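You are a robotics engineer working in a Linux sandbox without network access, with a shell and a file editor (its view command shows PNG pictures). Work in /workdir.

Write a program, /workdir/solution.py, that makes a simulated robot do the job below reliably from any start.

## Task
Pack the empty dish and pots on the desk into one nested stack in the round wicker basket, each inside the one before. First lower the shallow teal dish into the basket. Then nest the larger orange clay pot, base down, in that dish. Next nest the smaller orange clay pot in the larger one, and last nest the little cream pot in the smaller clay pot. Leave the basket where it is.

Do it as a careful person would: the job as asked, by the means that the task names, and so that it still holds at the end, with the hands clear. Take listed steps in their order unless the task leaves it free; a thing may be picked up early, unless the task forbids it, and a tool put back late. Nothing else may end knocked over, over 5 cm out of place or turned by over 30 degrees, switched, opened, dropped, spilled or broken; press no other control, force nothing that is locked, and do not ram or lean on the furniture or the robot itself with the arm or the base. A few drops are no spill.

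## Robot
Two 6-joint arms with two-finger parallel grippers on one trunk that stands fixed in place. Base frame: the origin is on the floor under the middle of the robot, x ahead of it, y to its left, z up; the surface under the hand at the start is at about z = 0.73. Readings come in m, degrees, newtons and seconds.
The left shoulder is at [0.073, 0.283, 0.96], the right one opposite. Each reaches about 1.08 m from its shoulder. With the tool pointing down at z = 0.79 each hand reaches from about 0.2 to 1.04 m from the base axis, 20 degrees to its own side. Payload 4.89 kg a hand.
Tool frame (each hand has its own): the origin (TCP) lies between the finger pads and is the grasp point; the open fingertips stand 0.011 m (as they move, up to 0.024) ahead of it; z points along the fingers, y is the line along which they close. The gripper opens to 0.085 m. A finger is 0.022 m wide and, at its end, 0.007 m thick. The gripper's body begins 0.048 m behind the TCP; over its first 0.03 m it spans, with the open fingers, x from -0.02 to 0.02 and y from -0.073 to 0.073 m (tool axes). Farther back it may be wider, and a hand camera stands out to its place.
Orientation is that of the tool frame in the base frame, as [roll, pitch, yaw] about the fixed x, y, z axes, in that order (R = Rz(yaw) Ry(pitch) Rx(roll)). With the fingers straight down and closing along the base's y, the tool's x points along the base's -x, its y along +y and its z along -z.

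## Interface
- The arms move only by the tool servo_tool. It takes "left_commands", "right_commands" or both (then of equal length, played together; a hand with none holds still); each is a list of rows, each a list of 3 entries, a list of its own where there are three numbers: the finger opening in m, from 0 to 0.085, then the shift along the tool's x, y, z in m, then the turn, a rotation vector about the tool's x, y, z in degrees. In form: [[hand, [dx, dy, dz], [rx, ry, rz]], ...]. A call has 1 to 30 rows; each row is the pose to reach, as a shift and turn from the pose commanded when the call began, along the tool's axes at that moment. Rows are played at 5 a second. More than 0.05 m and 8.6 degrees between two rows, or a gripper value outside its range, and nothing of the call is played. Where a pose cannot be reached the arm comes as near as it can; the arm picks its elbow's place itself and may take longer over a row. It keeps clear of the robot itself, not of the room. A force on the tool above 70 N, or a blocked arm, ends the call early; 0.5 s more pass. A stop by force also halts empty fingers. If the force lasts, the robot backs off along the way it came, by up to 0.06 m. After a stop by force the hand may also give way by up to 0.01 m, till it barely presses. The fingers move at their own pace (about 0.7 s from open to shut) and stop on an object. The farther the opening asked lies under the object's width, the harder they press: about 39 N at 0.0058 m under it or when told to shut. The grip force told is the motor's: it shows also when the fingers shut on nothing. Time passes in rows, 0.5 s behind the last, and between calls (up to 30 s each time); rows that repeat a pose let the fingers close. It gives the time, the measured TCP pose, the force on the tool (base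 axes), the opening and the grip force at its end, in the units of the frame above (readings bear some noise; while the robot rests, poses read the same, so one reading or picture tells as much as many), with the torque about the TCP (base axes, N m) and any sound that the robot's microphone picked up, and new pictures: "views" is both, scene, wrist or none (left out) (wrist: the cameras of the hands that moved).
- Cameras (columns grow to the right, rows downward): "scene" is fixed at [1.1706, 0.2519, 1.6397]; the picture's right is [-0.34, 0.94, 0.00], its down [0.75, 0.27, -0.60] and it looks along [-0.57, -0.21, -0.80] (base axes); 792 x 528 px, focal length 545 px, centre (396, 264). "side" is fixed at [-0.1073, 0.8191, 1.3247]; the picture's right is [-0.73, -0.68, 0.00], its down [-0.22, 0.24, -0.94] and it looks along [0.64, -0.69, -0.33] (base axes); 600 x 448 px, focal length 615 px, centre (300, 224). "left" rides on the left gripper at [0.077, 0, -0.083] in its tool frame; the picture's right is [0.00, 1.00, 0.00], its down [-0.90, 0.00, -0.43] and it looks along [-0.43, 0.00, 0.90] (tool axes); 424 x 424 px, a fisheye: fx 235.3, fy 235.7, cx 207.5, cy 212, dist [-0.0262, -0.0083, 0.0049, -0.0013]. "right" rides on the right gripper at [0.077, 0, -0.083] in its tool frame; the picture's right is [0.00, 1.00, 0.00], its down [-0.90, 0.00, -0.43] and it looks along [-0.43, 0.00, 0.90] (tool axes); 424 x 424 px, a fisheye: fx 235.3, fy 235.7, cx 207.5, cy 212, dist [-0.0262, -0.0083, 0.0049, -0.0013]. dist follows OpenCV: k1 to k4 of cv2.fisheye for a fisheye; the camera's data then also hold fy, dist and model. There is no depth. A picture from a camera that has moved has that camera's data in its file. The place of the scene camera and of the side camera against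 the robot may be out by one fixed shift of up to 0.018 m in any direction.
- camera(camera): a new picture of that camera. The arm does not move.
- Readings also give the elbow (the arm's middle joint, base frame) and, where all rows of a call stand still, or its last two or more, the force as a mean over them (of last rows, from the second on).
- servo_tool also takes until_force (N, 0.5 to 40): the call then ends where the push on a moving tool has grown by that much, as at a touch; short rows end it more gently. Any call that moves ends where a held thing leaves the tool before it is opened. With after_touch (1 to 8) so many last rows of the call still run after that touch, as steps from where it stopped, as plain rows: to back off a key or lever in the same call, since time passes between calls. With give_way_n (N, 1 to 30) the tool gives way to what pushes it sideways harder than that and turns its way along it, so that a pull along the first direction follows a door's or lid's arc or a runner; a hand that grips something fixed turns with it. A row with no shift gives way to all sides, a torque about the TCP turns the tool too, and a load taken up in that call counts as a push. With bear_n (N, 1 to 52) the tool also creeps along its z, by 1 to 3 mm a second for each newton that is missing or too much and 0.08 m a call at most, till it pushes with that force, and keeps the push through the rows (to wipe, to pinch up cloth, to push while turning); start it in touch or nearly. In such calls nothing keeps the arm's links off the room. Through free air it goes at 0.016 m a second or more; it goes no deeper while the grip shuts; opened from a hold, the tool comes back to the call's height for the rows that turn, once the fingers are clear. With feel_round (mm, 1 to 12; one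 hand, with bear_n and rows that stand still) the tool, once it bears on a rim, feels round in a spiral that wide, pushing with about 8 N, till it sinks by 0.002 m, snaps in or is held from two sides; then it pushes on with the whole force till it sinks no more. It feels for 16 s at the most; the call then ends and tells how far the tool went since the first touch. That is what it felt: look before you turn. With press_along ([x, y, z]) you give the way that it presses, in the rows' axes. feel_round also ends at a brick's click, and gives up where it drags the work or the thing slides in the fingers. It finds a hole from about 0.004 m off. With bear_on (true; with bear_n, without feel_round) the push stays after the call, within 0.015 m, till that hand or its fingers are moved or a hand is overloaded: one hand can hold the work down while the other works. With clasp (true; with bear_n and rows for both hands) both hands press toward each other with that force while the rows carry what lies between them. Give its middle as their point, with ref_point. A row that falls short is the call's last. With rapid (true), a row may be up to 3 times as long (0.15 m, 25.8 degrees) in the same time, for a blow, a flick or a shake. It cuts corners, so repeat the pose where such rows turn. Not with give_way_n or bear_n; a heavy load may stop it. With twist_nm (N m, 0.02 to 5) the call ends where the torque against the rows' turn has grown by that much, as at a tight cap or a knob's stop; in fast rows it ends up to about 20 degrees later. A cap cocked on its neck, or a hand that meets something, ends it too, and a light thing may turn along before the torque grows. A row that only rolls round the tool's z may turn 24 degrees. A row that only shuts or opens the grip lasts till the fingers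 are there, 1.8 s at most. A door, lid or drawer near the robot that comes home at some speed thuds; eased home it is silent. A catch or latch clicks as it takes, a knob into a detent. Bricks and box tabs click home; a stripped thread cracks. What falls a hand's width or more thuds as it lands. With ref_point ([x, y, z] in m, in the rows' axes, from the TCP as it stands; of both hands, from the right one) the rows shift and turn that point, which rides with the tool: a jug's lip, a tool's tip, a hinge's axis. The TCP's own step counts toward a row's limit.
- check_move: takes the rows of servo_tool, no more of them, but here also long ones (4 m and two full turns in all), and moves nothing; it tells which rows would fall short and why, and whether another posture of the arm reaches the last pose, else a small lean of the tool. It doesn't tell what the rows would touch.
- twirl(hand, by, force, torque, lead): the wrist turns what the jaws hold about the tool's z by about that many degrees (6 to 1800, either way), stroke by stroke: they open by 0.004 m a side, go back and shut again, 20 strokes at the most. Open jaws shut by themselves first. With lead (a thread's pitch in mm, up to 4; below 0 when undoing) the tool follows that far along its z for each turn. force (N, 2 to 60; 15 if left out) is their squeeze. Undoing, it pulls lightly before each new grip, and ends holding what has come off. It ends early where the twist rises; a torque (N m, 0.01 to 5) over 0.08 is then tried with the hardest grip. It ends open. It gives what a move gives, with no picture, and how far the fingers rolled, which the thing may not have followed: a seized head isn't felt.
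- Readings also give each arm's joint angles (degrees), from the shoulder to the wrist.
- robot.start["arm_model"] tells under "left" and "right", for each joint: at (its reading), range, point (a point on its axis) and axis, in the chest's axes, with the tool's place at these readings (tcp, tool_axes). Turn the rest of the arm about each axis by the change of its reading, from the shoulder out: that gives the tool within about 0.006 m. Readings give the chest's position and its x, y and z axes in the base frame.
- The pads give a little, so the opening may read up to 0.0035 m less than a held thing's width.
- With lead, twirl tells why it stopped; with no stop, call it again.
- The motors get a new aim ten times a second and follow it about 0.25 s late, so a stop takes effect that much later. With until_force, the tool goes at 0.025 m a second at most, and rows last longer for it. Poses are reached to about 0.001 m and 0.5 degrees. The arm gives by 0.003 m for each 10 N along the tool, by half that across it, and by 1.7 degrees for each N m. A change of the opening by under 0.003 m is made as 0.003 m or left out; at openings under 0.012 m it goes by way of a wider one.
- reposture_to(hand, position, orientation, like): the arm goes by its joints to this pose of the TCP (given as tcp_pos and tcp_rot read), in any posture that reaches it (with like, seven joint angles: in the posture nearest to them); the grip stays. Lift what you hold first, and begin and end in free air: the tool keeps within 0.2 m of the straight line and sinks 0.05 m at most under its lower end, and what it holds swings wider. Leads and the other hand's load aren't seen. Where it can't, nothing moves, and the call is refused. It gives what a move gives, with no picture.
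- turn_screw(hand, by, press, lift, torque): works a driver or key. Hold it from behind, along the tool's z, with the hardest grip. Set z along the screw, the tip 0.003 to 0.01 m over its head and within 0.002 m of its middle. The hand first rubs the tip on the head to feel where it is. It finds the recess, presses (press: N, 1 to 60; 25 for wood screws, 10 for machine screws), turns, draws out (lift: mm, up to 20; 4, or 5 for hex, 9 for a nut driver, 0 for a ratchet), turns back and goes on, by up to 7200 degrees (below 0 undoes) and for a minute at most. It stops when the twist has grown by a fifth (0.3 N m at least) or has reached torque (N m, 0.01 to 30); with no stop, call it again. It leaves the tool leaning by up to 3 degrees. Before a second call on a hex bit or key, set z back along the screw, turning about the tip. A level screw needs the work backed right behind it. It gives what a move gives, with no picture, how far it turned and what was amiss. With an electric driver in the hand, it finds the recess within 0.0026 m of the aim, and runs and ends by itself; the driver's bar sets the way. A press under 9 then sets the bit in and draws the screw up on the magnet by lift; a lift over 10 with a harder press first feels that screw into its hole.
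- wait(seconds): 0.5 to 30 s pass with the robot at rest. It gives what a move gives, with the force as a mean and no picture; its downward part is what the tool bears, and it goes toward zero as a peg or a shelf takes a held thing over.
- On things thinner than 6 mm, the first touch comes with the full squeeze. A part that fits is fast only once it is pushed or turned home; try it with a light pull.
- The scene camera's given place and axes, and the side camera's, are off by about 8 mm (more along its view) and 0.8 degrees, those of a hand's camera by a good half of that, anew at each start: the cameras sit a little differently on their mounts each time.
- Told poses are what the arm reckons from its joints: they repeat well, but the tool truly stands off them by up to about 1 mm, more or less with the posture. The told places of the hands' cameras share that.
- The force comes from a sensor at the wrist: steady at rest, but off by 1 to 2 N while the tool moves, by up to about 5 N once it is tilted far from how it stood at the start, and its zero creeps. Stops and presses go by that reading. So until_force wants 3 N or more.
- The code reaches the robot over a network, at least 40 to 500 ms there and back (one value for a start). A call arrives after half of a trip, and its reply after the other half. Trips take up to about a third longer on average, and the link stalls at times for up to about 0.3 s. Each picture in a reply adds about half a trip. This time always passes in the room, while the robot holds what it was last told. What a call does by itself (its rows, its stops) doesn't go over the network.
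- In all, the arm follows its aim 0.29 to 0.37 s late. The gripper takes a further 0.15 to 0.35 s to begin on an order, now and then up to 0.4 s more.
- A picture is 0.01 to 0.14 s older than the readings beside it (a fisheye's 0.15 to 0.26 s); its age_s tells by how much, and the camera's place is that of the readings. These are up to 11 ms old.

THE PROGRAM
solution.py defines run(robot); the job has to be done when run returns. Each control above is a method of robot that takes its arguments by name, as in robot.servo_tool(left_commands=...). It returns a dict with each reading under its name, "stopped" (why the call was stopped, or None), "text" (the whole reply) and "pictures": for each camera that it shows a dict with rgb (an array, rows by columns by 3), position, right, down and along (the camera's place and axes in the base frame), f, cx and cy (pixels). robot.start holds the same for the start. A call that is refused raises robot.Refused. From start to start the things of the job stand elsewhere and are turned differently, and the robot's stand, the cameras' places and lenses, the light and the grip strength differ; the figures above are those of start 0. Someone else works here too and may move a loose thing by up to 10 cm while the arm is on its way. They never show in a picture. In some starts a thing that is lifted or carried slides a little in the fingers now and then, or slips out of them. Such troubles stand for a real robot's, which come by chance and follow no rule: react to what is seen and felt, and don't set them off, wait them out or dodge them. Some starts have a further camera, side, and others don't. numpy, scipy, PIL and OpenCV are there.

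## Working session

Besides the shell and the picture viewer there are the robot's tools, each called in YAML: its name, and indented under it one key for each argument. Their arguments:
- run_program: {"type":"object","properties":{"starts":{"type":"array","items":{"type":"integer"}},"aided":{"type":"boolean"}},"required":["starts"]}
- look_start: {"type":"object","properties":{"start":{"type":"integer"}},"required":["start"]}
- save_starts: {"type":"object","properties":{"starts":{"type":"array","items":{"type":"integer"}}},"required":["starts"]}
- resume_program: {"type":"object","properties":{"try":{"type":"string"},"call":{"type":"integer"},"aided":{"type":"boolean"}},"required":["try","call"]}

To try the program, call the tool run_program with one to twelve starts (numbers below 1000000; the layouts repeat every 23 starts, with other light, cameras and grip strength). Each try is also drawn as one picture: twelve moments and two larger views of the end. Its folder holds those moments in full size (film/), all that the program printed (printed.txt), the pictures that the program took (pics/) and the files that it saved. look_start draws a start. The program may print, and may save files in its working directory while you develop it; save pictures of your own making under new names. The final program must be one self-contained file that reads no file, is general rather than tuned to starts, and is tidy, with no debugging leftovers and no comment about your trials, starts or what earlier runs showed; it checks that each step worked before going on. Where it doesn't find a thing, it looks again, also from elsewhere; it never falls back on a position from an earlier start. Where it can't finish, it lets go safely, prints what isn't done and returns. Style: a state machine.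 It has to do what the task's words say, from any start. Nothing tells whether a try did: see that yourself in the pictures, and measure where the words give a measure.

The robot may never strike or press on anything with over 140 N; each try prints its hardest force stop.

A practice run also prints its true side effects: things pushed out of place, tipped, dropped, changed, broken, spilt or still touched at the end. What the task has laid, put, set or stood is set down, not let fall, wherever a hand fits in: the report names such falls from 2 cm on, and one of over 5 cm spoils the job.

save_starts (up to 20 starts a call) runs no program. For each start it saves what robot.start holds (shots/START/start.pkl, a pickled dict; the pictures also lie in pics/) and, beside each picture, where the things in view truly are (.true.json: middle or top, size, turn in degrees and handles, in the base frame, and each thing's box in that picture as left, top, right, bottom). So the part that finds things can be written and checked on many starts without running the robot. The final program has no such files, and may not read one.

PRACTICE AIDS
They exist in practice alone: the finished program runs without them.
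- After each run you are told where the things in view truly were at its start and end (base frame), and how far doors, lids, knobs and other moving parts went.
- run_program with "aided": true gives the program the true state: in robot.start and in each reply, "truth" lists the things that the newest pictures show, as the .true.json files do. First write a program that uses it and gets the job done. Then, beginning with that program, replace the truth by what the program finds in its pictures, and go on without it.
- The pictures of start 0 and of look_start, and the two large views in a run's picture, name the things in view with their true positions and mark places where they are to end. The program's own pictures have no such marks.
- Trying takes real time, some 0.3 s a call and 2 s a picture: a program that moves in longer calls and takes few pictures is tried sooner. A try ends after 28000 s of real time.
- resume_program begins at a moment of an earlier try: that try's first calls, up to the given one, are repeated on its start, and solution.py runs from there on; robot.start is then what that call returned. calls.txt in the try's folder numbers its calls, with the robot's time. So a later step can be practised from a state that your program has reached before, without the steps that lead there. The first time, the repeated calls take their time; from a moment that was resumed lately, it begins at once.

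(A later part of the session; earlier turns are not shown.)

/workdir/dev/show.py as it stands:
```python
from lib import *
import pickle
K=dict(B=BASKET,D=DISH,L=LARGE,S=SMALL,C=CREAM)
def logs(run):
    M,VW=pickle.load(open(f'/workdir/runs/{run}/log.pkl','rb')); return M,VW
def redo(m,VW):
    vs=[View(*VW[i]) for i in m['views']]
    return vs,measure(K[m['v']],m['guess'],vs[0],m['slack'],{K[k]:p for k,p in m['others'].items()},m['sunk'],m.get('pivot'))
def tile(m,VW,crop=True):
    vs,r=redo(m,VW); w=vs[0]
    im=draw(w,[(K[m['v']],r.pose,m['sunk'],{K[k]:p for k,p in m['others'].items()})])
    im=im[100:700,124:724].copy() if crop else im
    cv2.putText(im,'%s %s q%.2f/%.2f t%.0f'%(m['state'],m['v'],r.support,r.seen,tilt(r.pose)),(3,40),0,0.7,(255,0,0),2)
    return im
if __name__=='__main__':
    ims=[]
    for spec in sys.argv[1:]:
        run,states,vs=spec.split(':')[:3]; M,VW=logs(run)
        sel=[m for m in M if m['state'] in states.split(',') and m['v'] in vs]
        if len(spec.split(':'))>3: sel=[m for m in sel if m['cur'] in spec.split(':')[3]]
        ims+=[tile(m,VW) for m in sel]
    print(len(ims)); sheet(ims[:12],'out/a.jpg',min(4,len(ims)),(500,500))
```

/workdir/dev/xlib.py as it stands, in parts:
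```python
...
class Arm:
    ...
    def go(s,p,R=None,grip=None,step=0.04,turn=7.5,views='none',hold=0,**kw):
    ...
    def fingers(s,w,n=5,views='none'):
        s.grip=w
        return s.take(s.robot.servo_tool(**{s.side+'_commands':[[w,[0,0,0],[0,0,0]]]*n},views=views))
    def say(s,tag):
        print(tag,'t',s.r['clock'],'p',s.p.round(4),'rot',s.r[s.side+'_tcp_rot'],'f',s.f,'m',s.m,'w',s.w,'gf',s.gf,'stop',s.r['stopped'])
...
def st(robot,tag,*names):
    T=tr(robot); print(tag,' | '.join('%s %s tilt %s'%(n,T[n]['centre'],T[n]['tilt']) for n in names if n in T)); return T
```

```bash
cd /workdir && cat dev/x2.py; echo ------; cat dev/x5.py; for r in 004 007; do echo "=== $r"; cut -c1-220 runs/${r}_start3/printed.txt | head -70; done
```

```text
def run(robot):
    L=Arm(robot,'left'); Rr=Arm(robot,'right')
    T=truth(robot.start)
    # spread grip on the small pot
    for lean in (0,25):
        c=np.array(T['small']['centre']); R=leaned(0,0,lean)
        L.go([c[0],c[1],0.90],R,grip=0.045)
        T=show(robot); c=np.array(T['small']['centre']); L.go([c[0],c[1],0.86],R,views='wrist')
        p=np.array([c[0],c[1],0.812-(0.013 if lean==0 else 0.009)])-R[:,2]*tip(0.07)
        L.go(p,step=0.008,until_force=4); L.say('in')
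        L.fingers(0.085,7,views='both'); L.say('spread')
        L.go(L.p+[0,0,0.04],step=0.008,hold=3,views='both'); L.say('lifted'); print(L.r['left_mean force']); show(robot,['small'],'side')
        L.go(L.p+[0,-0.05,0.0],hold=0); L.go(L.p+[0,0.05,0.0],hold=3);L.say('shaken'); show(robot,['small'],'side')
        L.go(L.p+[0,0,-0.045],step=0.005,until_force=3); L.say('down')
        L.fingers(0.045,5); L.go(L.p+[0,0,0.06]); T=show(robot,['small'])
    L.go([0.7,0.3,0.95],tool(0))
    # dish
    c=np.array(T['dish']['centre']); head=-25
    R=leaned(head+90,head,30)
    rim=np.array([c[0],c[1],0.766])-hd(head)*0.054
    L.go(rim+[0,0,0.18],R,grip=0.025); T=show(robot); c=np.array(T['dish']['centre']); rim=np.array([c[0],c[1],0.766])-hd(head)*0.054
    p=rim+R[:,2]*(0.018-0.0245)
    L.go(p-R[:,2]*0.04,views='wrist'); L.go(p,step=0.008,until_force=4); L.say('at dish')
    L.fingers(0,6,views='both'); L.say('pinched')
    L.go(L.p+[0,0,0.05],step=0.01,hold=3,views='both'); L.say('lifted'); print(L.r['left_mean force']); show(robot,['dish'])
    L.go(L.p+[0,0,0.07]); 
    b=np.array(T['basket']['centre']); R=leaned(head+90,head,12)
    rim=np.array([b[0],b[1],0.89])-hd(head)*0.050
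    off=R[:,2]*(0.018-0.0245)
    L.go(rim+off,R,views='both'); show(robot,['dish','basket'])
    rim[2]=0.785; L.go(rim+off,step=0.005,until_force=3,views='both'); L.say('down'); show(robot,['dish','basket'])
    L.fingers(0.013,5,views='both'); L.say('open'); show(robot,['dish','basket'])
    L.go(L.p-R[:,2]*0.05,step=0.008,views='wrist'); show(robot,['dish','basket'])
    L.go(L.p+[0,0,0.1]); L.go([0.6,0.35,1.05],tool(0))
    # large
    c=np.array(T['large']['centre']); head=25; R=leaned(head-90,head,0)
    Rr.go([c[0],c[1],0.93],R,grip=0.03); T=show(robot); c=np.array(T['large']['centre'])
    rim=np.array([c[0],c[1],0.833])-hd(head)*0.058; off=R[:,2]*(0.015-0.0245)
    Rr.go(rim+off+[0,0,0.04],views='wrist'); Rr.go(rim+off,step=0.008,until_force=4); Rr.say('at large')
    Rr.fingers(0,6,views='both'); Rr.say('pinched');  show(robot,['large'])
    Rr.go(Rr.p+[0,0,0.04],step=0.008,hold=3,views='both'); Rr.say('lifted'); print(Rr.r['right_mean force']); show(robot,['large'])
    Rr.go(Rr.p+[0,0,0.06]); b=np.array(T['dish']['centre'] if 'dish' in T else T['basket']['centre'])
    rim=np.array([b[0],b[1],0.93])-hd(head)*0.058
    Rr.go(rim+off,views='both'); show(robot)
    rim[2]=0.83; Rr.go(rim+off,step=0.005,until_force=4,views='both'); Rr.say('down'); show(robot)
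    Rr.fingers(0.02,5); Rr.go(Rr.p+[0,0,0.06],step=0.01,views='both'); show(robot)
------
def run(robot):
    L=Arm(robot,'left'); Rr=Arm(robot,'right')
    T=truth(robot.start)
    for n,top,lean,depth,w0,w in (('small',0.812,0,0.013,0.04,0.07),('small',0.812,0,0.013,0.04,0.085),('small',0.812,25,0.011,0.04,0.085),('small',0.812,0,0.025,0.035,0.07),
                                  ('cream',0.80,0,0.022,0.0,0.03),('cream',0.80,0,0.022,0.0,0.045),('cream',0.80,18,0.02,0.0,0.035)):
        c=np.array(T[n]['centre']); R=leaned(0,0,lean)
        L.go([L.p[0],L.p[1],0.88]); L.go([c[0],c[1],0.88],R,grip=w0,hold=3)
        T=tr(robot); c=np.array(T[n]['centre'])
        p=np.array([c[0],c[1],top-depth])-R[:,2]*(0.019 if n=='small' else 0.024)+(np.array([0.003,0,0]) if n=='cream' and lean else 0)
        L.go(p+[0,0,0.03]); L.go(p,step=0.008,until_force=4); print('==',n,lean,depth,w,L.r['stopped'])
        L.fingers(w,7); st(robot,'spread w %s'%L.w,n); f0=L.f
        L.go(L.p+[0,0,0.02],step=0.005,hold=3,views='wrist'); st(robot,'lifted w %s'%L.w,n)
        L.take(robot.wait(seconds=20)); st(robot,'waited %s'%L.r['left_mean force'],n)
        p=L.p.copy()
        L.go(p+[0,0,0.15],step=0.05); L.go(p+[0,0.15,0.15],step=0.05); L.go(p+[0,0,0.15],step=0.05); L.go(p,step=0.05); st(robot,'moved',n)
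        rows=[[w,[0,0,-0.12*k],[0,0,0]] for k in (1,1,1,0,0,0)]
        L.take(robot.servo_tool(left_commands=rows,rapid=True)); st(robot,'rapid',n)
        L.go(L.p+[0,0,-0.02],step=0.005,until_force=3)
        L.fingers(w0,5); L.go(L.p+[0,0,0.06]); T=st(robot,'end',n)
    L.go([0.7,0.2,0.95],tool(0))
    c=np.array(T['dish']['centre']); head=-25
    R=leaned(head+90,head,30)
    rim=np.array([c[0],c[1],0.766])-hd(head)*0.053
    L.go(rim+[0,0,0.18],R,grip=0.025)
    p=rim+R[:,2]*(0.016-0.0245)
    L.go(p-R[:,2]*0.04); L.go(p,step=0.008,until_force=4)
    L.fingers(0,6); L.go(L.p+[0,0,0.12],step=0.02); st(robot,'lifted','dish')
    b=np.array(T['basket']['centre']); R=leaned(head+90,head,0)
    rim=np.array([b[0],b[1],0.90])-hd(head)*0.042
    off=R[:,2]*(0.016-0.0245)
    L.go(rim+off,R); st(robot,'above','dish','basket')
    rim[2]=0.813; L.go(rim+off,step=0.005,until_force=3,views='wrist'); L.say('down'); st(robot,'down','dish','basket')
    L.fingers(0.014,5,views='wrist'); st(robot,'open','dish','basket')
    for k in range(4):
        L.go(L.p+[0,0,0.006]); st(robot,'up','dish','basket')
    L.go(L.p+[0,0,0.05],views='wrist'); st(robot,'clear','dish','basket')
=== 004
    dish [0.866, 0.177, 0.748] tilt 0 [0.73, 0.766] [0.11, 0.11, 0.036]
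    basket [0.756, 0.0, 0.766] tilt 0 [0.73, 0.801] [0.14, 0.133, 0.071]
    large [0.663, -0.196, 0.781] tilt 0 [0.73, 0.833] [0.121, 0.121, 0.103]
    small [0.743, 0.372, 0.771] tilt 0 [0.73, 0.812] [0.096, 0.096, 0.082]
    cream [0.616, 0.099, 0.765] tilt 0 [0.73, 0.8] [0.052, 0.049, 0.07]
in t 6.3 p [0.7434 0.372  0.8153] rot [-180.0, 0.0, 180.0] f [-0.8  0.3  1. ] m [-0.05 -0.11  0.01] w 0.0451 gf 0.1 stop None
spread t 9.1 p [0.7436 0.3725 0.8161] rot [179.9, 0.0, 180.0] f [1.5 0.1 2. ] m [0.17 0.01 0.01] w 0.0871 gf 0.1 stop None
lifted t 12.0 p [0.7433 0.3721 0.8555] rot [-180.0, 0.0, 180.0] f [ 0.2  0.  -3.1] m [0.   0.04 0.01] w 0.0869 gf 0.0 stop None
[-0.07, -0.03, -2.72]
    small [0.747, 0.373, 0.81] tilt 1 [0.768, 0.851] [0.096, 0.096, 0.082]
shaken t 15.5 p [0.7436 0.3718 0.8554] rot [-180.0, 0.0, 180.0] f [ 0.2 -0.6 -3.1] m [0.08 0.02 0.01] w 0.0869 gf 0.1 stop None
    small [0.747, 0.373, 0.809] tilt 1 [0.768, 0.851] [0.096, 0.096, 0.082]
down t 18.9 p [0.7437 0.3729 0.8162] rot [-180.0, 0.0, 180.0] f [-0.4 -0.5 -1.7] m [0.08 0.01 0.02] w 0.0869 gf 0.0 stop stopped in row 10 (left hand): the force on the tool changed by as much as was asked; the commanded
    small [0.748, 0.378, 0.771] tilt 0 [0.73, 0.812] [0.096, 0.096, 0.082]
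    dish [0.866, 0.177, 0.748] tilt 0 [0.73, 0.766] [0.11, 0.11, 0.036]
    basket [0.756, 0.0, 0.766] tilt 0 [0.73, 0.801] [0.14, 0.133, 0.071]
    large [0.663, -0.196, 0.781] tilt 0 [0.73, 0.833] [0.121, 0.121, 0.103]
    small [0.748, 0.378, 0.771] tilt 0 [0.73, 0.812] [0.096, 0.096, 0.082]
    cream [0.616, 0.099, 0.765] tilt 0 [0.73, 0.8] [0.052, 0.049, 0.07]
in t 28.8 p [0.7409 0.3779 0.8179] rot [-179.8, 25.0, 180.0] f [-0.6  0.   1.1] m [ 0.01 -0.02  0.04] w 0.0451 gf 0.1 stop None
spread t 32.0 p [0.741  0.378  0.8182] rot [-179.8, 24.9, -180.0] f [-1.6 -0.2  2.1] m [ 0.02 -0.07  0.02] w 0.0876 gf 0.0 stop None
lifted t 34.8 p [0.7414 0.3782 0.8574] rot [-179.8, 25.0, 180.0] f [-1.3  0.9 -1.6] m [-0.12 -0.15 -0.04] w 0.0864 gf 0.0 stop None
[-1.28, 0.46, -1.39]
    small [0.738, 0.378, 0.808] tilt 0 [0.766, 0.849] [0.096, 0.096, 0.082]
shaken t 38.4 p [0.7414 0.3779 0.8577] rot [-180.0, 24.9, -180.0] f [-1.3 -0.4 -1.2] m [ 0.06 -0.14  0.03] w 0.0864 gf 0.0 stop None
    small [0.738, 0.378, 0.808] tilt 0 [0.767, 0.849] [0.096, 0.096, 0.082]
down t 41.5 p [0.7411 0.3782 0.8204] rot [-180.0, 24.9, -180.0] f [-1.3  0.  -0.5] m [ 0.01 -0.09  0.01] w 0.0864 gf 0.2 stop stopped in row 10 (left hand): the force on the tool changed by as much as was asked; the comm
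    small [0.738, 0.378, 0.771] tilt 0 [0.73, 0.812] [0.096, 0.096, 0.082]
    dish [0.866, 0.177, 0.748] tilt 0 [0.73, 0.766] [0.11, 0.11, 0.036]
    basket [0.756, 0.0, 0.766] tilt 0 [0.73, 0.801] [0.14, 0.133, 0.071]
    large [0.663, -0.196, 0.781] tilt 0 [0.73, 0.833] [0.121, 0.121, 0.103]
    small [0.738, 0.378, 0.771] tilt 0 [0.73, 0.812] [0.096, 0.096, 0.082]
    cream [0.616, 0.099, 0.765] tilt 0 [0.73, 0.8] [0.052, 0.049, 0.07]
at dish t 54.5 p [0.8148 0.2011 0.7716] rot [-150.1, -0.3, -114.8] f [-2.5 -0.5  1. ] m [ 0.11 -0.24  0.15] w 0.0247 gf 0.2 stop None
pinched t 57.1 p [0.8149 0.2011 0.7721] rot [-150.0, -0.4, -114.8] f [-0.6 -0.3  3.4] m [ 0.   -0.16  0.12] w 0.0043 gf 35.8 stop None
lifted t 59.9 p [0.8145 0.2011 0.8214] rot [-150.2, -0.3, -114.8] f [-1.7 -0.6 -0.9] m [ 0.16 -0.1   0.11] w 0.0043 gf 36.0 stop None
[-1.88, -0.46, -0.89]
    dish [0.865, 0.177, 0.797] tilt 0 [0.779, 0.816] [0.11, 0.11, 0.036]
    dish [0.75, 0.002, 0.855] tilt 18 [0.816, 0.895] [0.11, 0.11, 0.036]
    basket [0.756, 0.0, 0.766] tilt 0 [0.73, 0.801] [0.14, 0.133, 0.071]
down t 69.0 p [0.7097 0.0217 0.8069] rot [-167.9, 0.1, -115.0] f [-0.3 -0.3  1.1] m [0.05 0.   0.02] w 0.0043 gf 35.8 stop stopped in row 20 (left hand): the force on the tool changed by as much as was asked; the command
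    dish [0.751, 0.002, 0.767] tilt 18 [0.727, 0.806] [0.11, 0.11, 0.036]
    basket [0.752, 0.001, 0.766] tilt 0 [0.73, 0.801] [0.14, 0.133, 0.071]
open t 71.6 p [0.7096 0.0219 0.8074] rot [-168.1, 0.0, -115.0] f [-0.7  0.2  1.7] m [ 0.08 -0.01  0.04] w 0.0127 gf 0.1 stop None
    dish [0.747, 0.005, 0.765] tilt 19 [0.722, 0.808] [0.11, 0.11, 0.036]
    basket [0.748, 0.002, 0.767] tilt 1 [0.729, 0.804] [0.14, 0.133, 0.071]
    dish [0.737, 0.008, 0.813] tilt 20 [0.77, 0.856] [0.11, 0.11, 0.036]
    basket [0.739, 0.006, 0.814] tilt 1 [0.777, 0.852] [0.14, 0.133, 0.071]
    dish [0.735, 0.007, 0.753] tilt 0 [0.735, 0.771] [0.11, 0.11, 0.036]
    basket [0.735, 0.007, 0.766] tilt 0 [0.73, 0.801] [0.14, 0.133, 0.071]
    large [0.663, -0.196, 0.781] tilt 0 [0.73, 0.833] [0.121, 0.121, 0.103]
    small [0.738, 0.378, 0.771] tilt 0 [0.73, 0.812] [0.096, 0.096, 0.082]
    cream [0.616, 0.099, 0.765] tilt 0 [0.73, 0.8] [0.052, 0.049, 0.07]
at large t 85.8 p [ 0.61   -0.2197  0.8422] rot [-179.9, -0.1, 115.1] f [ 0.3 -0.2  0.3] m [0.03 0.03 0.  ] w 0.03 gf 0.0 stop None
pinched t 88.2 p [ 0.6103 -0.22    0.8429] rot [179.3, 0.0, 115.2] f [1.4 0.4 2. ] m [ 0.21 -0.4   0.01] w 0.0096 gf 38.7 stop None
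    large [0.658, -0.193, 0.782] tilt 0 [0.73, 0.833] [0.121, 0.121, 0.103]
lifted t 91.4 p [ 0.6107 -0.2197  0.8822] rot [-179.7, 0.0, 115.1] f [ 0.   0.2 -3. ] m [-0.08  0.14 -0.03] w 0.0091 gf 38.2 stop None
[-0.13, -0.08, -3.18]
    large [0.656, -0.194, 0.818] tilt 4 [0.762, 0.873] [0.121, 0.121, 0.103]
    dish [0.735, 0.007, 0.753] tilt 0 [0.735, 0.771] [0.11, 0.11, 0.036]
    basket [0.735, 0.007, 0.766] tilt 0 [0.73, 0.801] [0.14, 0.133, 0.071]
    large [0.726, 0.009, 0.873] tilt 4 [0.817, 0.929] [0.121, 0.121, 0.103]
    small [0.738, 0.378, 0.771] tilt 0 [0.73, 0.812] [0.096, 0.096, 0.082]
    cream [0.616, 0.099, 0.765] tilt 0 [0.73, 0.8] [0.052, 0.049, 0.07]
down t 100.1 p [ 0.6831 -0.018   0.8661] rot [179.7, 0.0, 115.0] f [ 0.7 -0.3 -2.1] m [ 0.02  0.13 -0.02] w 0.0084 gf 38.9 stop stopped in row 17 (right hand): the force on the tool changed by as much as was asked; the c
    dish [0.727, 0.008, 0.753] tilt 0 [0.735, 0.771] [0.11, 0.11, 0.036]
    basket [0.729, 0.008, 0.766] tilt 0 [0.73, 0.801] [0.14, 0.133, 0.071]
    large [0.728, 0.009, 0.802] tilt 3 [0.747, 0.856] [0.121, 0.121, 0.103]
    small [0.738, 0.378, 0.771] tilt 0 [0.73, 0.812] [0.096, 0.096, 0.082]
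    cream [0.616, 0.099, 0.765] tilt 0 [0.73, 0.8] [0.052, 0.049, 0.07]
=== 007
== small 0 0.013 0.07 None
spread w 0.0689 small [0.745, 0.372, 0.771] tilt 0
lifted w 0.0703 small [0.745, 0.372, 0.771] tilt 0
waited [0.22, 0.38, -0.41] small [0.745, 0.372, 0.771] tilt 0
moved small [0.745, 0.372, 0.771] tilt 0
rapid small [0.745, 0.372, 0.771] tilt 0
end small [0.746, 0.382, 0.771] tilt 0
== small 0 0.013 0.085 None
spread w 0.0869 small [0.746, 0.383, 0.771] tilt 0
lifted w 0.0864 small [0.745, 0.383, 0.79] tilt 0
waited [0.36, -0.8, -1.92] small [0.745, 0.383, 0.79] tilt 0
moved small [0.819, 0.433, 0.768] tilt 78
rapid small [0.819, 0.435, 0.768] tilt 79
end small [0.819, 0.435, 0.768] tilt 79
== small 25 0.011 0.085 stopped in row 4 (left hand): the force on the tool changed by as much as was asked; the commanded pose now lies on the row's line, as far along as the tool got
spread w 0.0852 small [0.819, 0.435, 0.768] tilt 79
lifted w 0.0852 small [0.819, 0.435, 0.768] tilt 79
waited [-1.07, -0.31, -0.18] small [0.819, 0.435, 0.768] tilt 79
moved small [0.819, 0.435, 0.768] tilt 79
rapid small [0.819, 0.435, 0.768] tilt 79
end small [0.819, 0.435, 0.768] tilt 79
== small 0 0.025 0.07 stopped in row 2 (left hand): the force on the tool changed by as much as was asked; the commanded pose now lies on the row's line, as far along as the tool got
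spread w 0.0703 small [0.819, 0.436, 0.768] tilt 79
lifted w 0.0703 small [0.819, 0.436, 0.768] tilt 79
waited [-0.33, -1.24, -0.05] small [0.819, 0.436, 0.768] tilt 79
moved small [0.819, 0.436, 0.768] tilt 79
rapid small [0.819, 0.436, 0.768] tilt 79
end small [0.819, 0.436, 0.768] tilt 79
== cream 0 0.022 0.03 None
spread w 0.0305 cream [0.616, 0.099, 0.765] tilt 0
lifted w 0.0305 cream [0.616, 0.099, 0.784] tilt 0
waited [0.13, 0.18, -2.19] cream [0.616, 0.099, 0.784] tilt 0
moved cream [0.703, 0.334, 0.754] tilt 90
rapid cream [0.703, 0.334, 0.754] tilt 90
end cream [0.703, 0.334, 0.754] tilt 90
== cream 0 0.022 0.045 None
spread w 0.0451 cream [0.703, 0.334, 0.754] tilt 90
lifted w 0.0451 cream [0.703, 0.334, 0.754] tilt 90
waited [0.05, -0.4, 0.31] cream [0.703, 0.334, 0.754] tilt 90
moved cream [0.703, 0.334, 0.754] tilt 90
rapid cream [0.703, 0.334, 0.754] tilt 90
end cream [0.701, 0.327, 0.755] tilt 89
== cream 18 0.02 0.035 stopped in row 4 (left hand): the force on the tool changed by as much as was asked; the commanded pose now lies on the row's line, as far along as the tool got
spread w 0.0348 cream [0.701, 0.327, 0.754] tilt 89
lifted w 0.0348 cream [0.701, 0.327, 0.754] tilt 89
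waited [-1.18, 0.13, 1.54] cream [0.701, 0.327, 0.754] tilt 89
moved cream [0.701, 0.327, 0.754] tilt 89
rapid cream [0.701, 0.327, 0.754] tilt 89
end cream [0.702, 0.329, 0.754] tilt 90
lifted dish [0.865, 0.176, 0.867] tilt 1
above dish [0.75, 0.002, 0.857] tilt 30 | basket [0.756, 0.0, 0.766] tilt 0
down t 365.2 p [0.7188 0.0176 0.8216] rot [-179.8, 0.0, -115.0] f [-0.9 -0.8 -0.6] m [ 0.14 -0.08  0.  ] w 0.0031 gf 34.4 stop None
down dish [0.751, 0.002, 0.771] tilt 30 | basket [0.756, 0.0, 0.766] tilt 0
open dish [0.749, 0.004, 0.767] tilt 26 | basket [0.756, 0.0, 0.766] tilt 0
up dish [0.757, 0.0, 0.753] tilt 0 | basket [0.756, 0.001, 0.766] tilt 0
up dish [0.757, 0.0, 0.753] tilt 0 | basket [0.756, 0.001, 0.766] tilt 0
up dish [0.757, 0.0, 0.753] tilt 0 | basket [0.756, 0.001, 0.766] tilt 0
up dish [0.757, 0.0, 0.753] tilt 0 | basket [0.756, 0.001, 0.766] tilt 0
clear dish [0.757, 0.0, 0.753] tilt 0 | basket [0.756, 0.001, 0.766] tilt 0
```

```bash
cd /workdir/dev && python3 show.py 018_start108:aim:LSC:C 018_start103:aim:S:S 2>&1 | tail -2; grep -hE " (aim|lower) +L " ../runs/01[5678]_*/log.txt | grep -oE " w[0-9.]+" | sort | uniq -c | sort -k2.2n | head -8
```

```text
25
      1  w10.4
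      1  w6.5
      2  w10.9
      2  w11.6
      2  w12.0
      2  w12.8
      2  w13.2
      2  w13.3
```

View /workdir/dev/out/a.jpg

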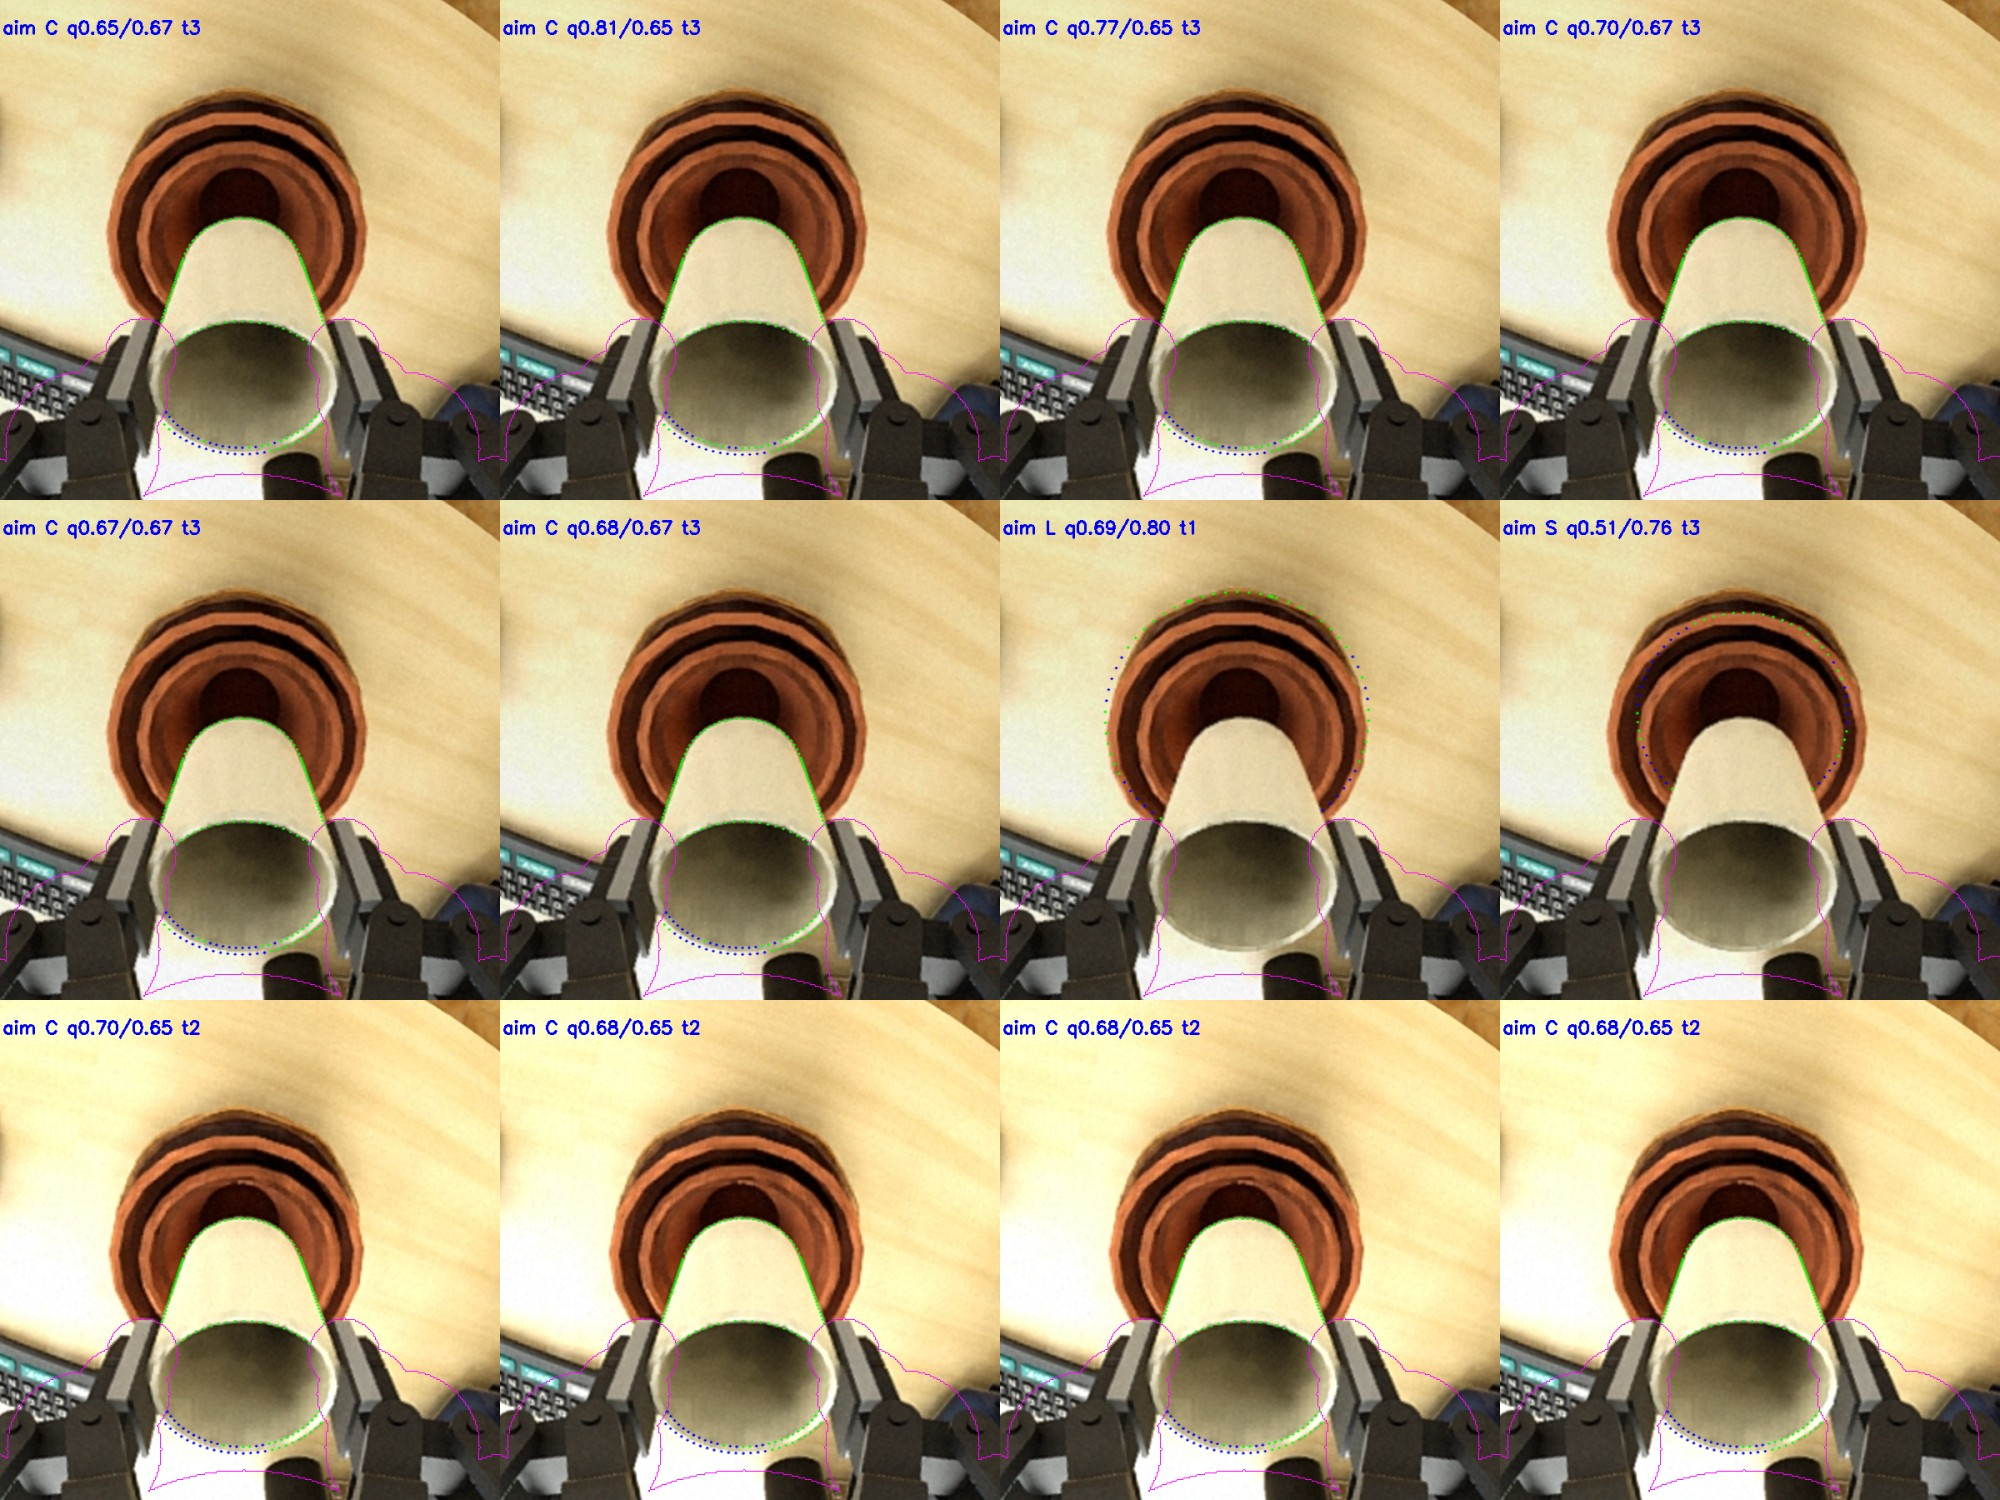

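```bash
cd /workdir && sed -n '64,71p' runs/018_start105/calls.txt | cut -c1-140; cat > dev/x7.py <<'EOF'
def run(robot):
    arms=[Arm(robot,s) for s in ('left','right')]
    a=min(arms,key=lambda a:a.w); a.grip=0
    st(robot,'before w%s'%a.w,'small','large','basket')
    a.go(a.p+[0,0,RAISE],hold=2); st(robot,'raised','small','large')
    a.fingers(a.w+LOOSEN,5); a.say('open'); st(robot,'open','small','large','basket')
    a.go(a.p+[0,0,0.03],step=0.006,hold=2); st(robot,'up','small','large','basket')
EOF
(cat dev/xlib.py; echo "RAISE=0.006; LOOSEN=0.012"; cat dev/x7.py) > solution.py
```

```text
64 144.8 s servo_tool
65 144.9 s camera
66 146.6 s servo_tool
67 150.6 s servo_tool
68 152.8 s servo_tool
69 155.3 s servo_tool
70 156.9 s servo_tool
71 157.0 s camera
```

resume_program:
  try: "018_start105"
  call: 67
  aided: true

```text
start 105: the program ran to its end; ended at 157 s after 7 calls; force stops 0; side effects: none; picture: runs/019_start105/film.png
truly, at the start (base frame, m): sorting dish middle [0.882, 0.162, 0.748], turned -149.0 degrees; wicker pot middle [0.869, -0.02, 0.766], turned 12.0 degrees; clay flower pot middle [0.64, -0.117, 0.781], turned 6.0 degrees; clay flower pot middle [0.755, 0.343, 0.771], turned -45.0 degrees; brush pot middle [0.69, 0.153, 0.765], turned -85.0 degrees; pencil case middle [0.66, -0.39, 0.759]; computer mouse middle [0.829, -0.224, 0.747], turned -86.0 degrees
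truly, at the end (base frame, m): sorting dish middle [0.865, -0.023, 0.753], turned -127.0 degrees; wicker pot middle [0.864, -0.024, 0.766], turned 12.0 degrees; clay flower pot middle [0.866, -0.021, 0.801], turned -9.0 degrees; clay flower pot middle [0.866, -0.021, 0.798], turned -54.0 degrees; brush pot middle [0.69, 0.153, 0.765], turned -85.0 degrees; keyboard space key middle [1.023, -0.072, 0.746], slid to -0.0 (shut 0.0, open 0.002); keyboard z key middle [1.049, -0.063, 0.746], slid to -0.0 (shut 0.0, open 0.002); keyboard x key middle [1.049, -0.082, 0.746], slid to -0.0 (shut 0.0, open 0.002); keyboard save key middle [1.023, -0.124, 0.746], slid to -0.0 (shut 0.0, open 0.002); keyboard a key middle [1.068, -0.059, 0.746], slid to -0.0 (shut 0.0, open 0.002); keyboard s key middle [1.068, -0.078, 0.746], slid to -0.0 (shut 0.0, open 0.002); pen middle [1.088, 0.176, 0.807], turned -90.0 degrees; keyboard q key middle [1.087, -0.055, 0.746], slid to -0.0 (shut 0.0, open 0.002); computer mouse middle [0.829, -0.224, 0.747], turned -86.0 degrees; keyboard print key middle [1.023, -0.176, 0.746], slid to -0.0 (shut 0.0, open 0.002); wireless keyboard middle [1.05, -0.15, 0.737], turned -90.0 degrees
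truly, parts that move: printer scan key slides from 0 (shut) to 2 (open) mm: -0 at the start, -0 to -0 on the way, -0 at the end; printer copy key slides from 0 (shut) to 2 (open) mm: -0 at the start, -0 to -0 on the way, -0 at the end; printer power key slides from 0 (shut) to 2 (open) mm: -0 at the start, -0 to -0 on the way, -0 at the end; ink hatch turns from 0 (shut) to 95 (open) degrees: -0 at the start, -0 to -0 on the way, -0 at the end; printer output flap turns from 0 (shut) to 90 (open) degrees: 0 at the start, 0 to 0 on the way, 0 at the end; keyboard space key slides from 0 (shut) to 2 (open) mm: -0 at the start, -0 to -0 on the way, -0 at the end; keyboard save key slides from 0 (shut) to 2 (open) mm: -0 at the start, -0 to -0 on the way, -0 at the end; keyboard z key slides from 0 (shut) to 2 (open) mm: -0 at the start, -0 to -0 on the way, -0 at the end
before w0.0107 small [0.866, -0.021, 0.831] tilt 2 | large [0.865, -0.022, 0.801] tilt 2 | basket [0.864, -0.024, 0.766] tilt 0
raised small [0.866, -0.021, 0.837] tilt 2 | large [0.865, -0.022, 0.801] tilt 2
open t 154.3 p [0.8597 0.0251 0.8801] rot [-160.1, -0.5, -169.9] f [ 0.1 -1.   0.7] m [ 0.16  0.   -0.01] w 0.0229 gf 0.1 stop None
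open small [0.866, -0.021, 0.798] tilt 5 | large [0.866, -0.021, 0.801] tilt 5 | basket [0.864, -0.024, 0.766] tilt 0
up small [0.866, -0.021, 0.798] tilt 5 | large [0.866, -0.021, 0.801] tilt 5 | basket [0.864, -0.024, 0.766] tilt 0
```

resume_program:
  try: "018_start109"
  call: 66
  aided: true

```text
start 109: the program ran to its end; ended at 173 s after 7 calls; force stops 0; side effects: none; picture: runs/020_start109/film.png
truly, at the start (base frame, m): sorting dish middle [0.762, 0.332, 0.748], turned -164.0 degrees; wicker pot middle [0.905, -0.043, 0.766], turned 46.0 degrees; clay flower pot middle [0.716, -0.201, 0.781], turned 160.0 degrees; clay flower pot middle [0.69, 0.2, 0.771], turned -90.0 degrees; brush pot middle [0.793, 0.128, 0.765], turned 132.0 degrees; pencil case middle [0.71, -0.39, 0.759]; computer mouse middle [0.879, -0.224, 0.747], turned -86.0 degrees
truly, at the end (base frame, m): sorting dish middle [0.904, -0.037, 0.753], turned -171.0 degrees; wicker pot middle [0.903, -0.037, 0.766], turned 45.0 degrees; clay flower pot middle [0.904, -0.037, 0.801], turned 163.0 degrees; clay flower pot middle [0.904, -0.035, 0.808], turned -129.0 degrees; brush pot middle [0.793, 0.128, 0.765], turned 132.0 degrees; computer mouse middle [0.879, -0.224, 0.747], turned -86.0 degrees; keyboard space key middle [1.073, -0.072, 0.746], slid to -0.0 (shut 0.0, open 0.002); keyboard save key middle [1.073, -0.124, 0.746], slid to -0.0 (shut 0.0, open 0.002); keyboard x key middle [1.099, -0.082, 0.746], slid to -0.0 (shut 0.0, open 0.002); keyboard z key middle [1.099, -0.063, 0.746], slid to -0.0 (shut 0.0, open 0.002); keyboard c key middle [1.099, -0.101, 0.746], slid to -0.0 (shut 0.0, open 0.002); keyboard v key middle [1.099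, -0.12, 0.746], slid to -0.0 (shut 0.0, open 0.002); keyboard b key middle [1.099, -0.139, 0.746], slid to -0.0 (shut 0.0, open 0.002); keyboard s key middle [1.118, -0.078, 0.746], slid to -0.0 (shut 0.0, open 0.002); wireless keyboard middle [1.1, -0.15, 0.737], turned -90.0 degrees; keyboard d key middle [1.118, -0.097, 0.746], slid to -0.0 (shut 0.0, open 0.002)
truly, parts that move: printer scan key slides from 0 (shut) to 2 (open) mm: -0 at the start, -0 to -0 on the way, -0 at the end; printer copy key slides from 0 (shut) to 2 (open) mm: -0 at the start, -0 to -0 on the way, -0 at the end; printer power key slides from 0 (shut) to 2 (open) mm: -0 at the start, -0 to -0 on the way, -0 at the end; ink hatch turns from 0 (shut) to 95 (open) degrees: -0 at the start, -0 to -0 on the way, -0 at the end; printer output flap turns from 0 (shut) to 90 (open) degrees: 0 at the start, 0 to 0 on the way, 0 at the end; keyboard mail key slides from 0 (shut) to 2 (open) mm: -0 at the start, -0 to -0 on the way, -0 at the end; keyboard print key slides from 0 (shut) to 2 (open) mm: -0 at the start, -0 to -0 on the way, -0 at the end; keyboard space key slides from 0 (shut) to 2 (open) mm: -0 at the start, -0 to -0 on the way, -0 at the end
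before w0.0081 small [0.904, -0.038, 0.832] tilt 0 | large [0.904, -0.037, 0.801] tilt 1 | basket [0.903, -0.037, 0.766] tilt 0
raised small [0.904, -0.038, 0.837] tilt 0 | large [0.904, -0.037, 0.801] tilt 1
open t 169.2 p [ 0.8889 -0.0802  0.8814] rot [163.4, 1.4, 159.8] f [ 0.   0.1 -0.4] m [0.02 0.01 0.  ] w 0.0204 gf 0.0 stop None
open small [0.904, -0.035, 0.808] tilt 0 | large [0.904, -0.037, 0.801] tilt 0 | basket [0.903, -0.037, 0.766] tilt 0
up small [0.904, -0.035, 0.808] tilt 0 | large [0.904, -0.037, 0.801] tilt 0 | basket [0.903, -0.037, 0.766] tilt 0
```

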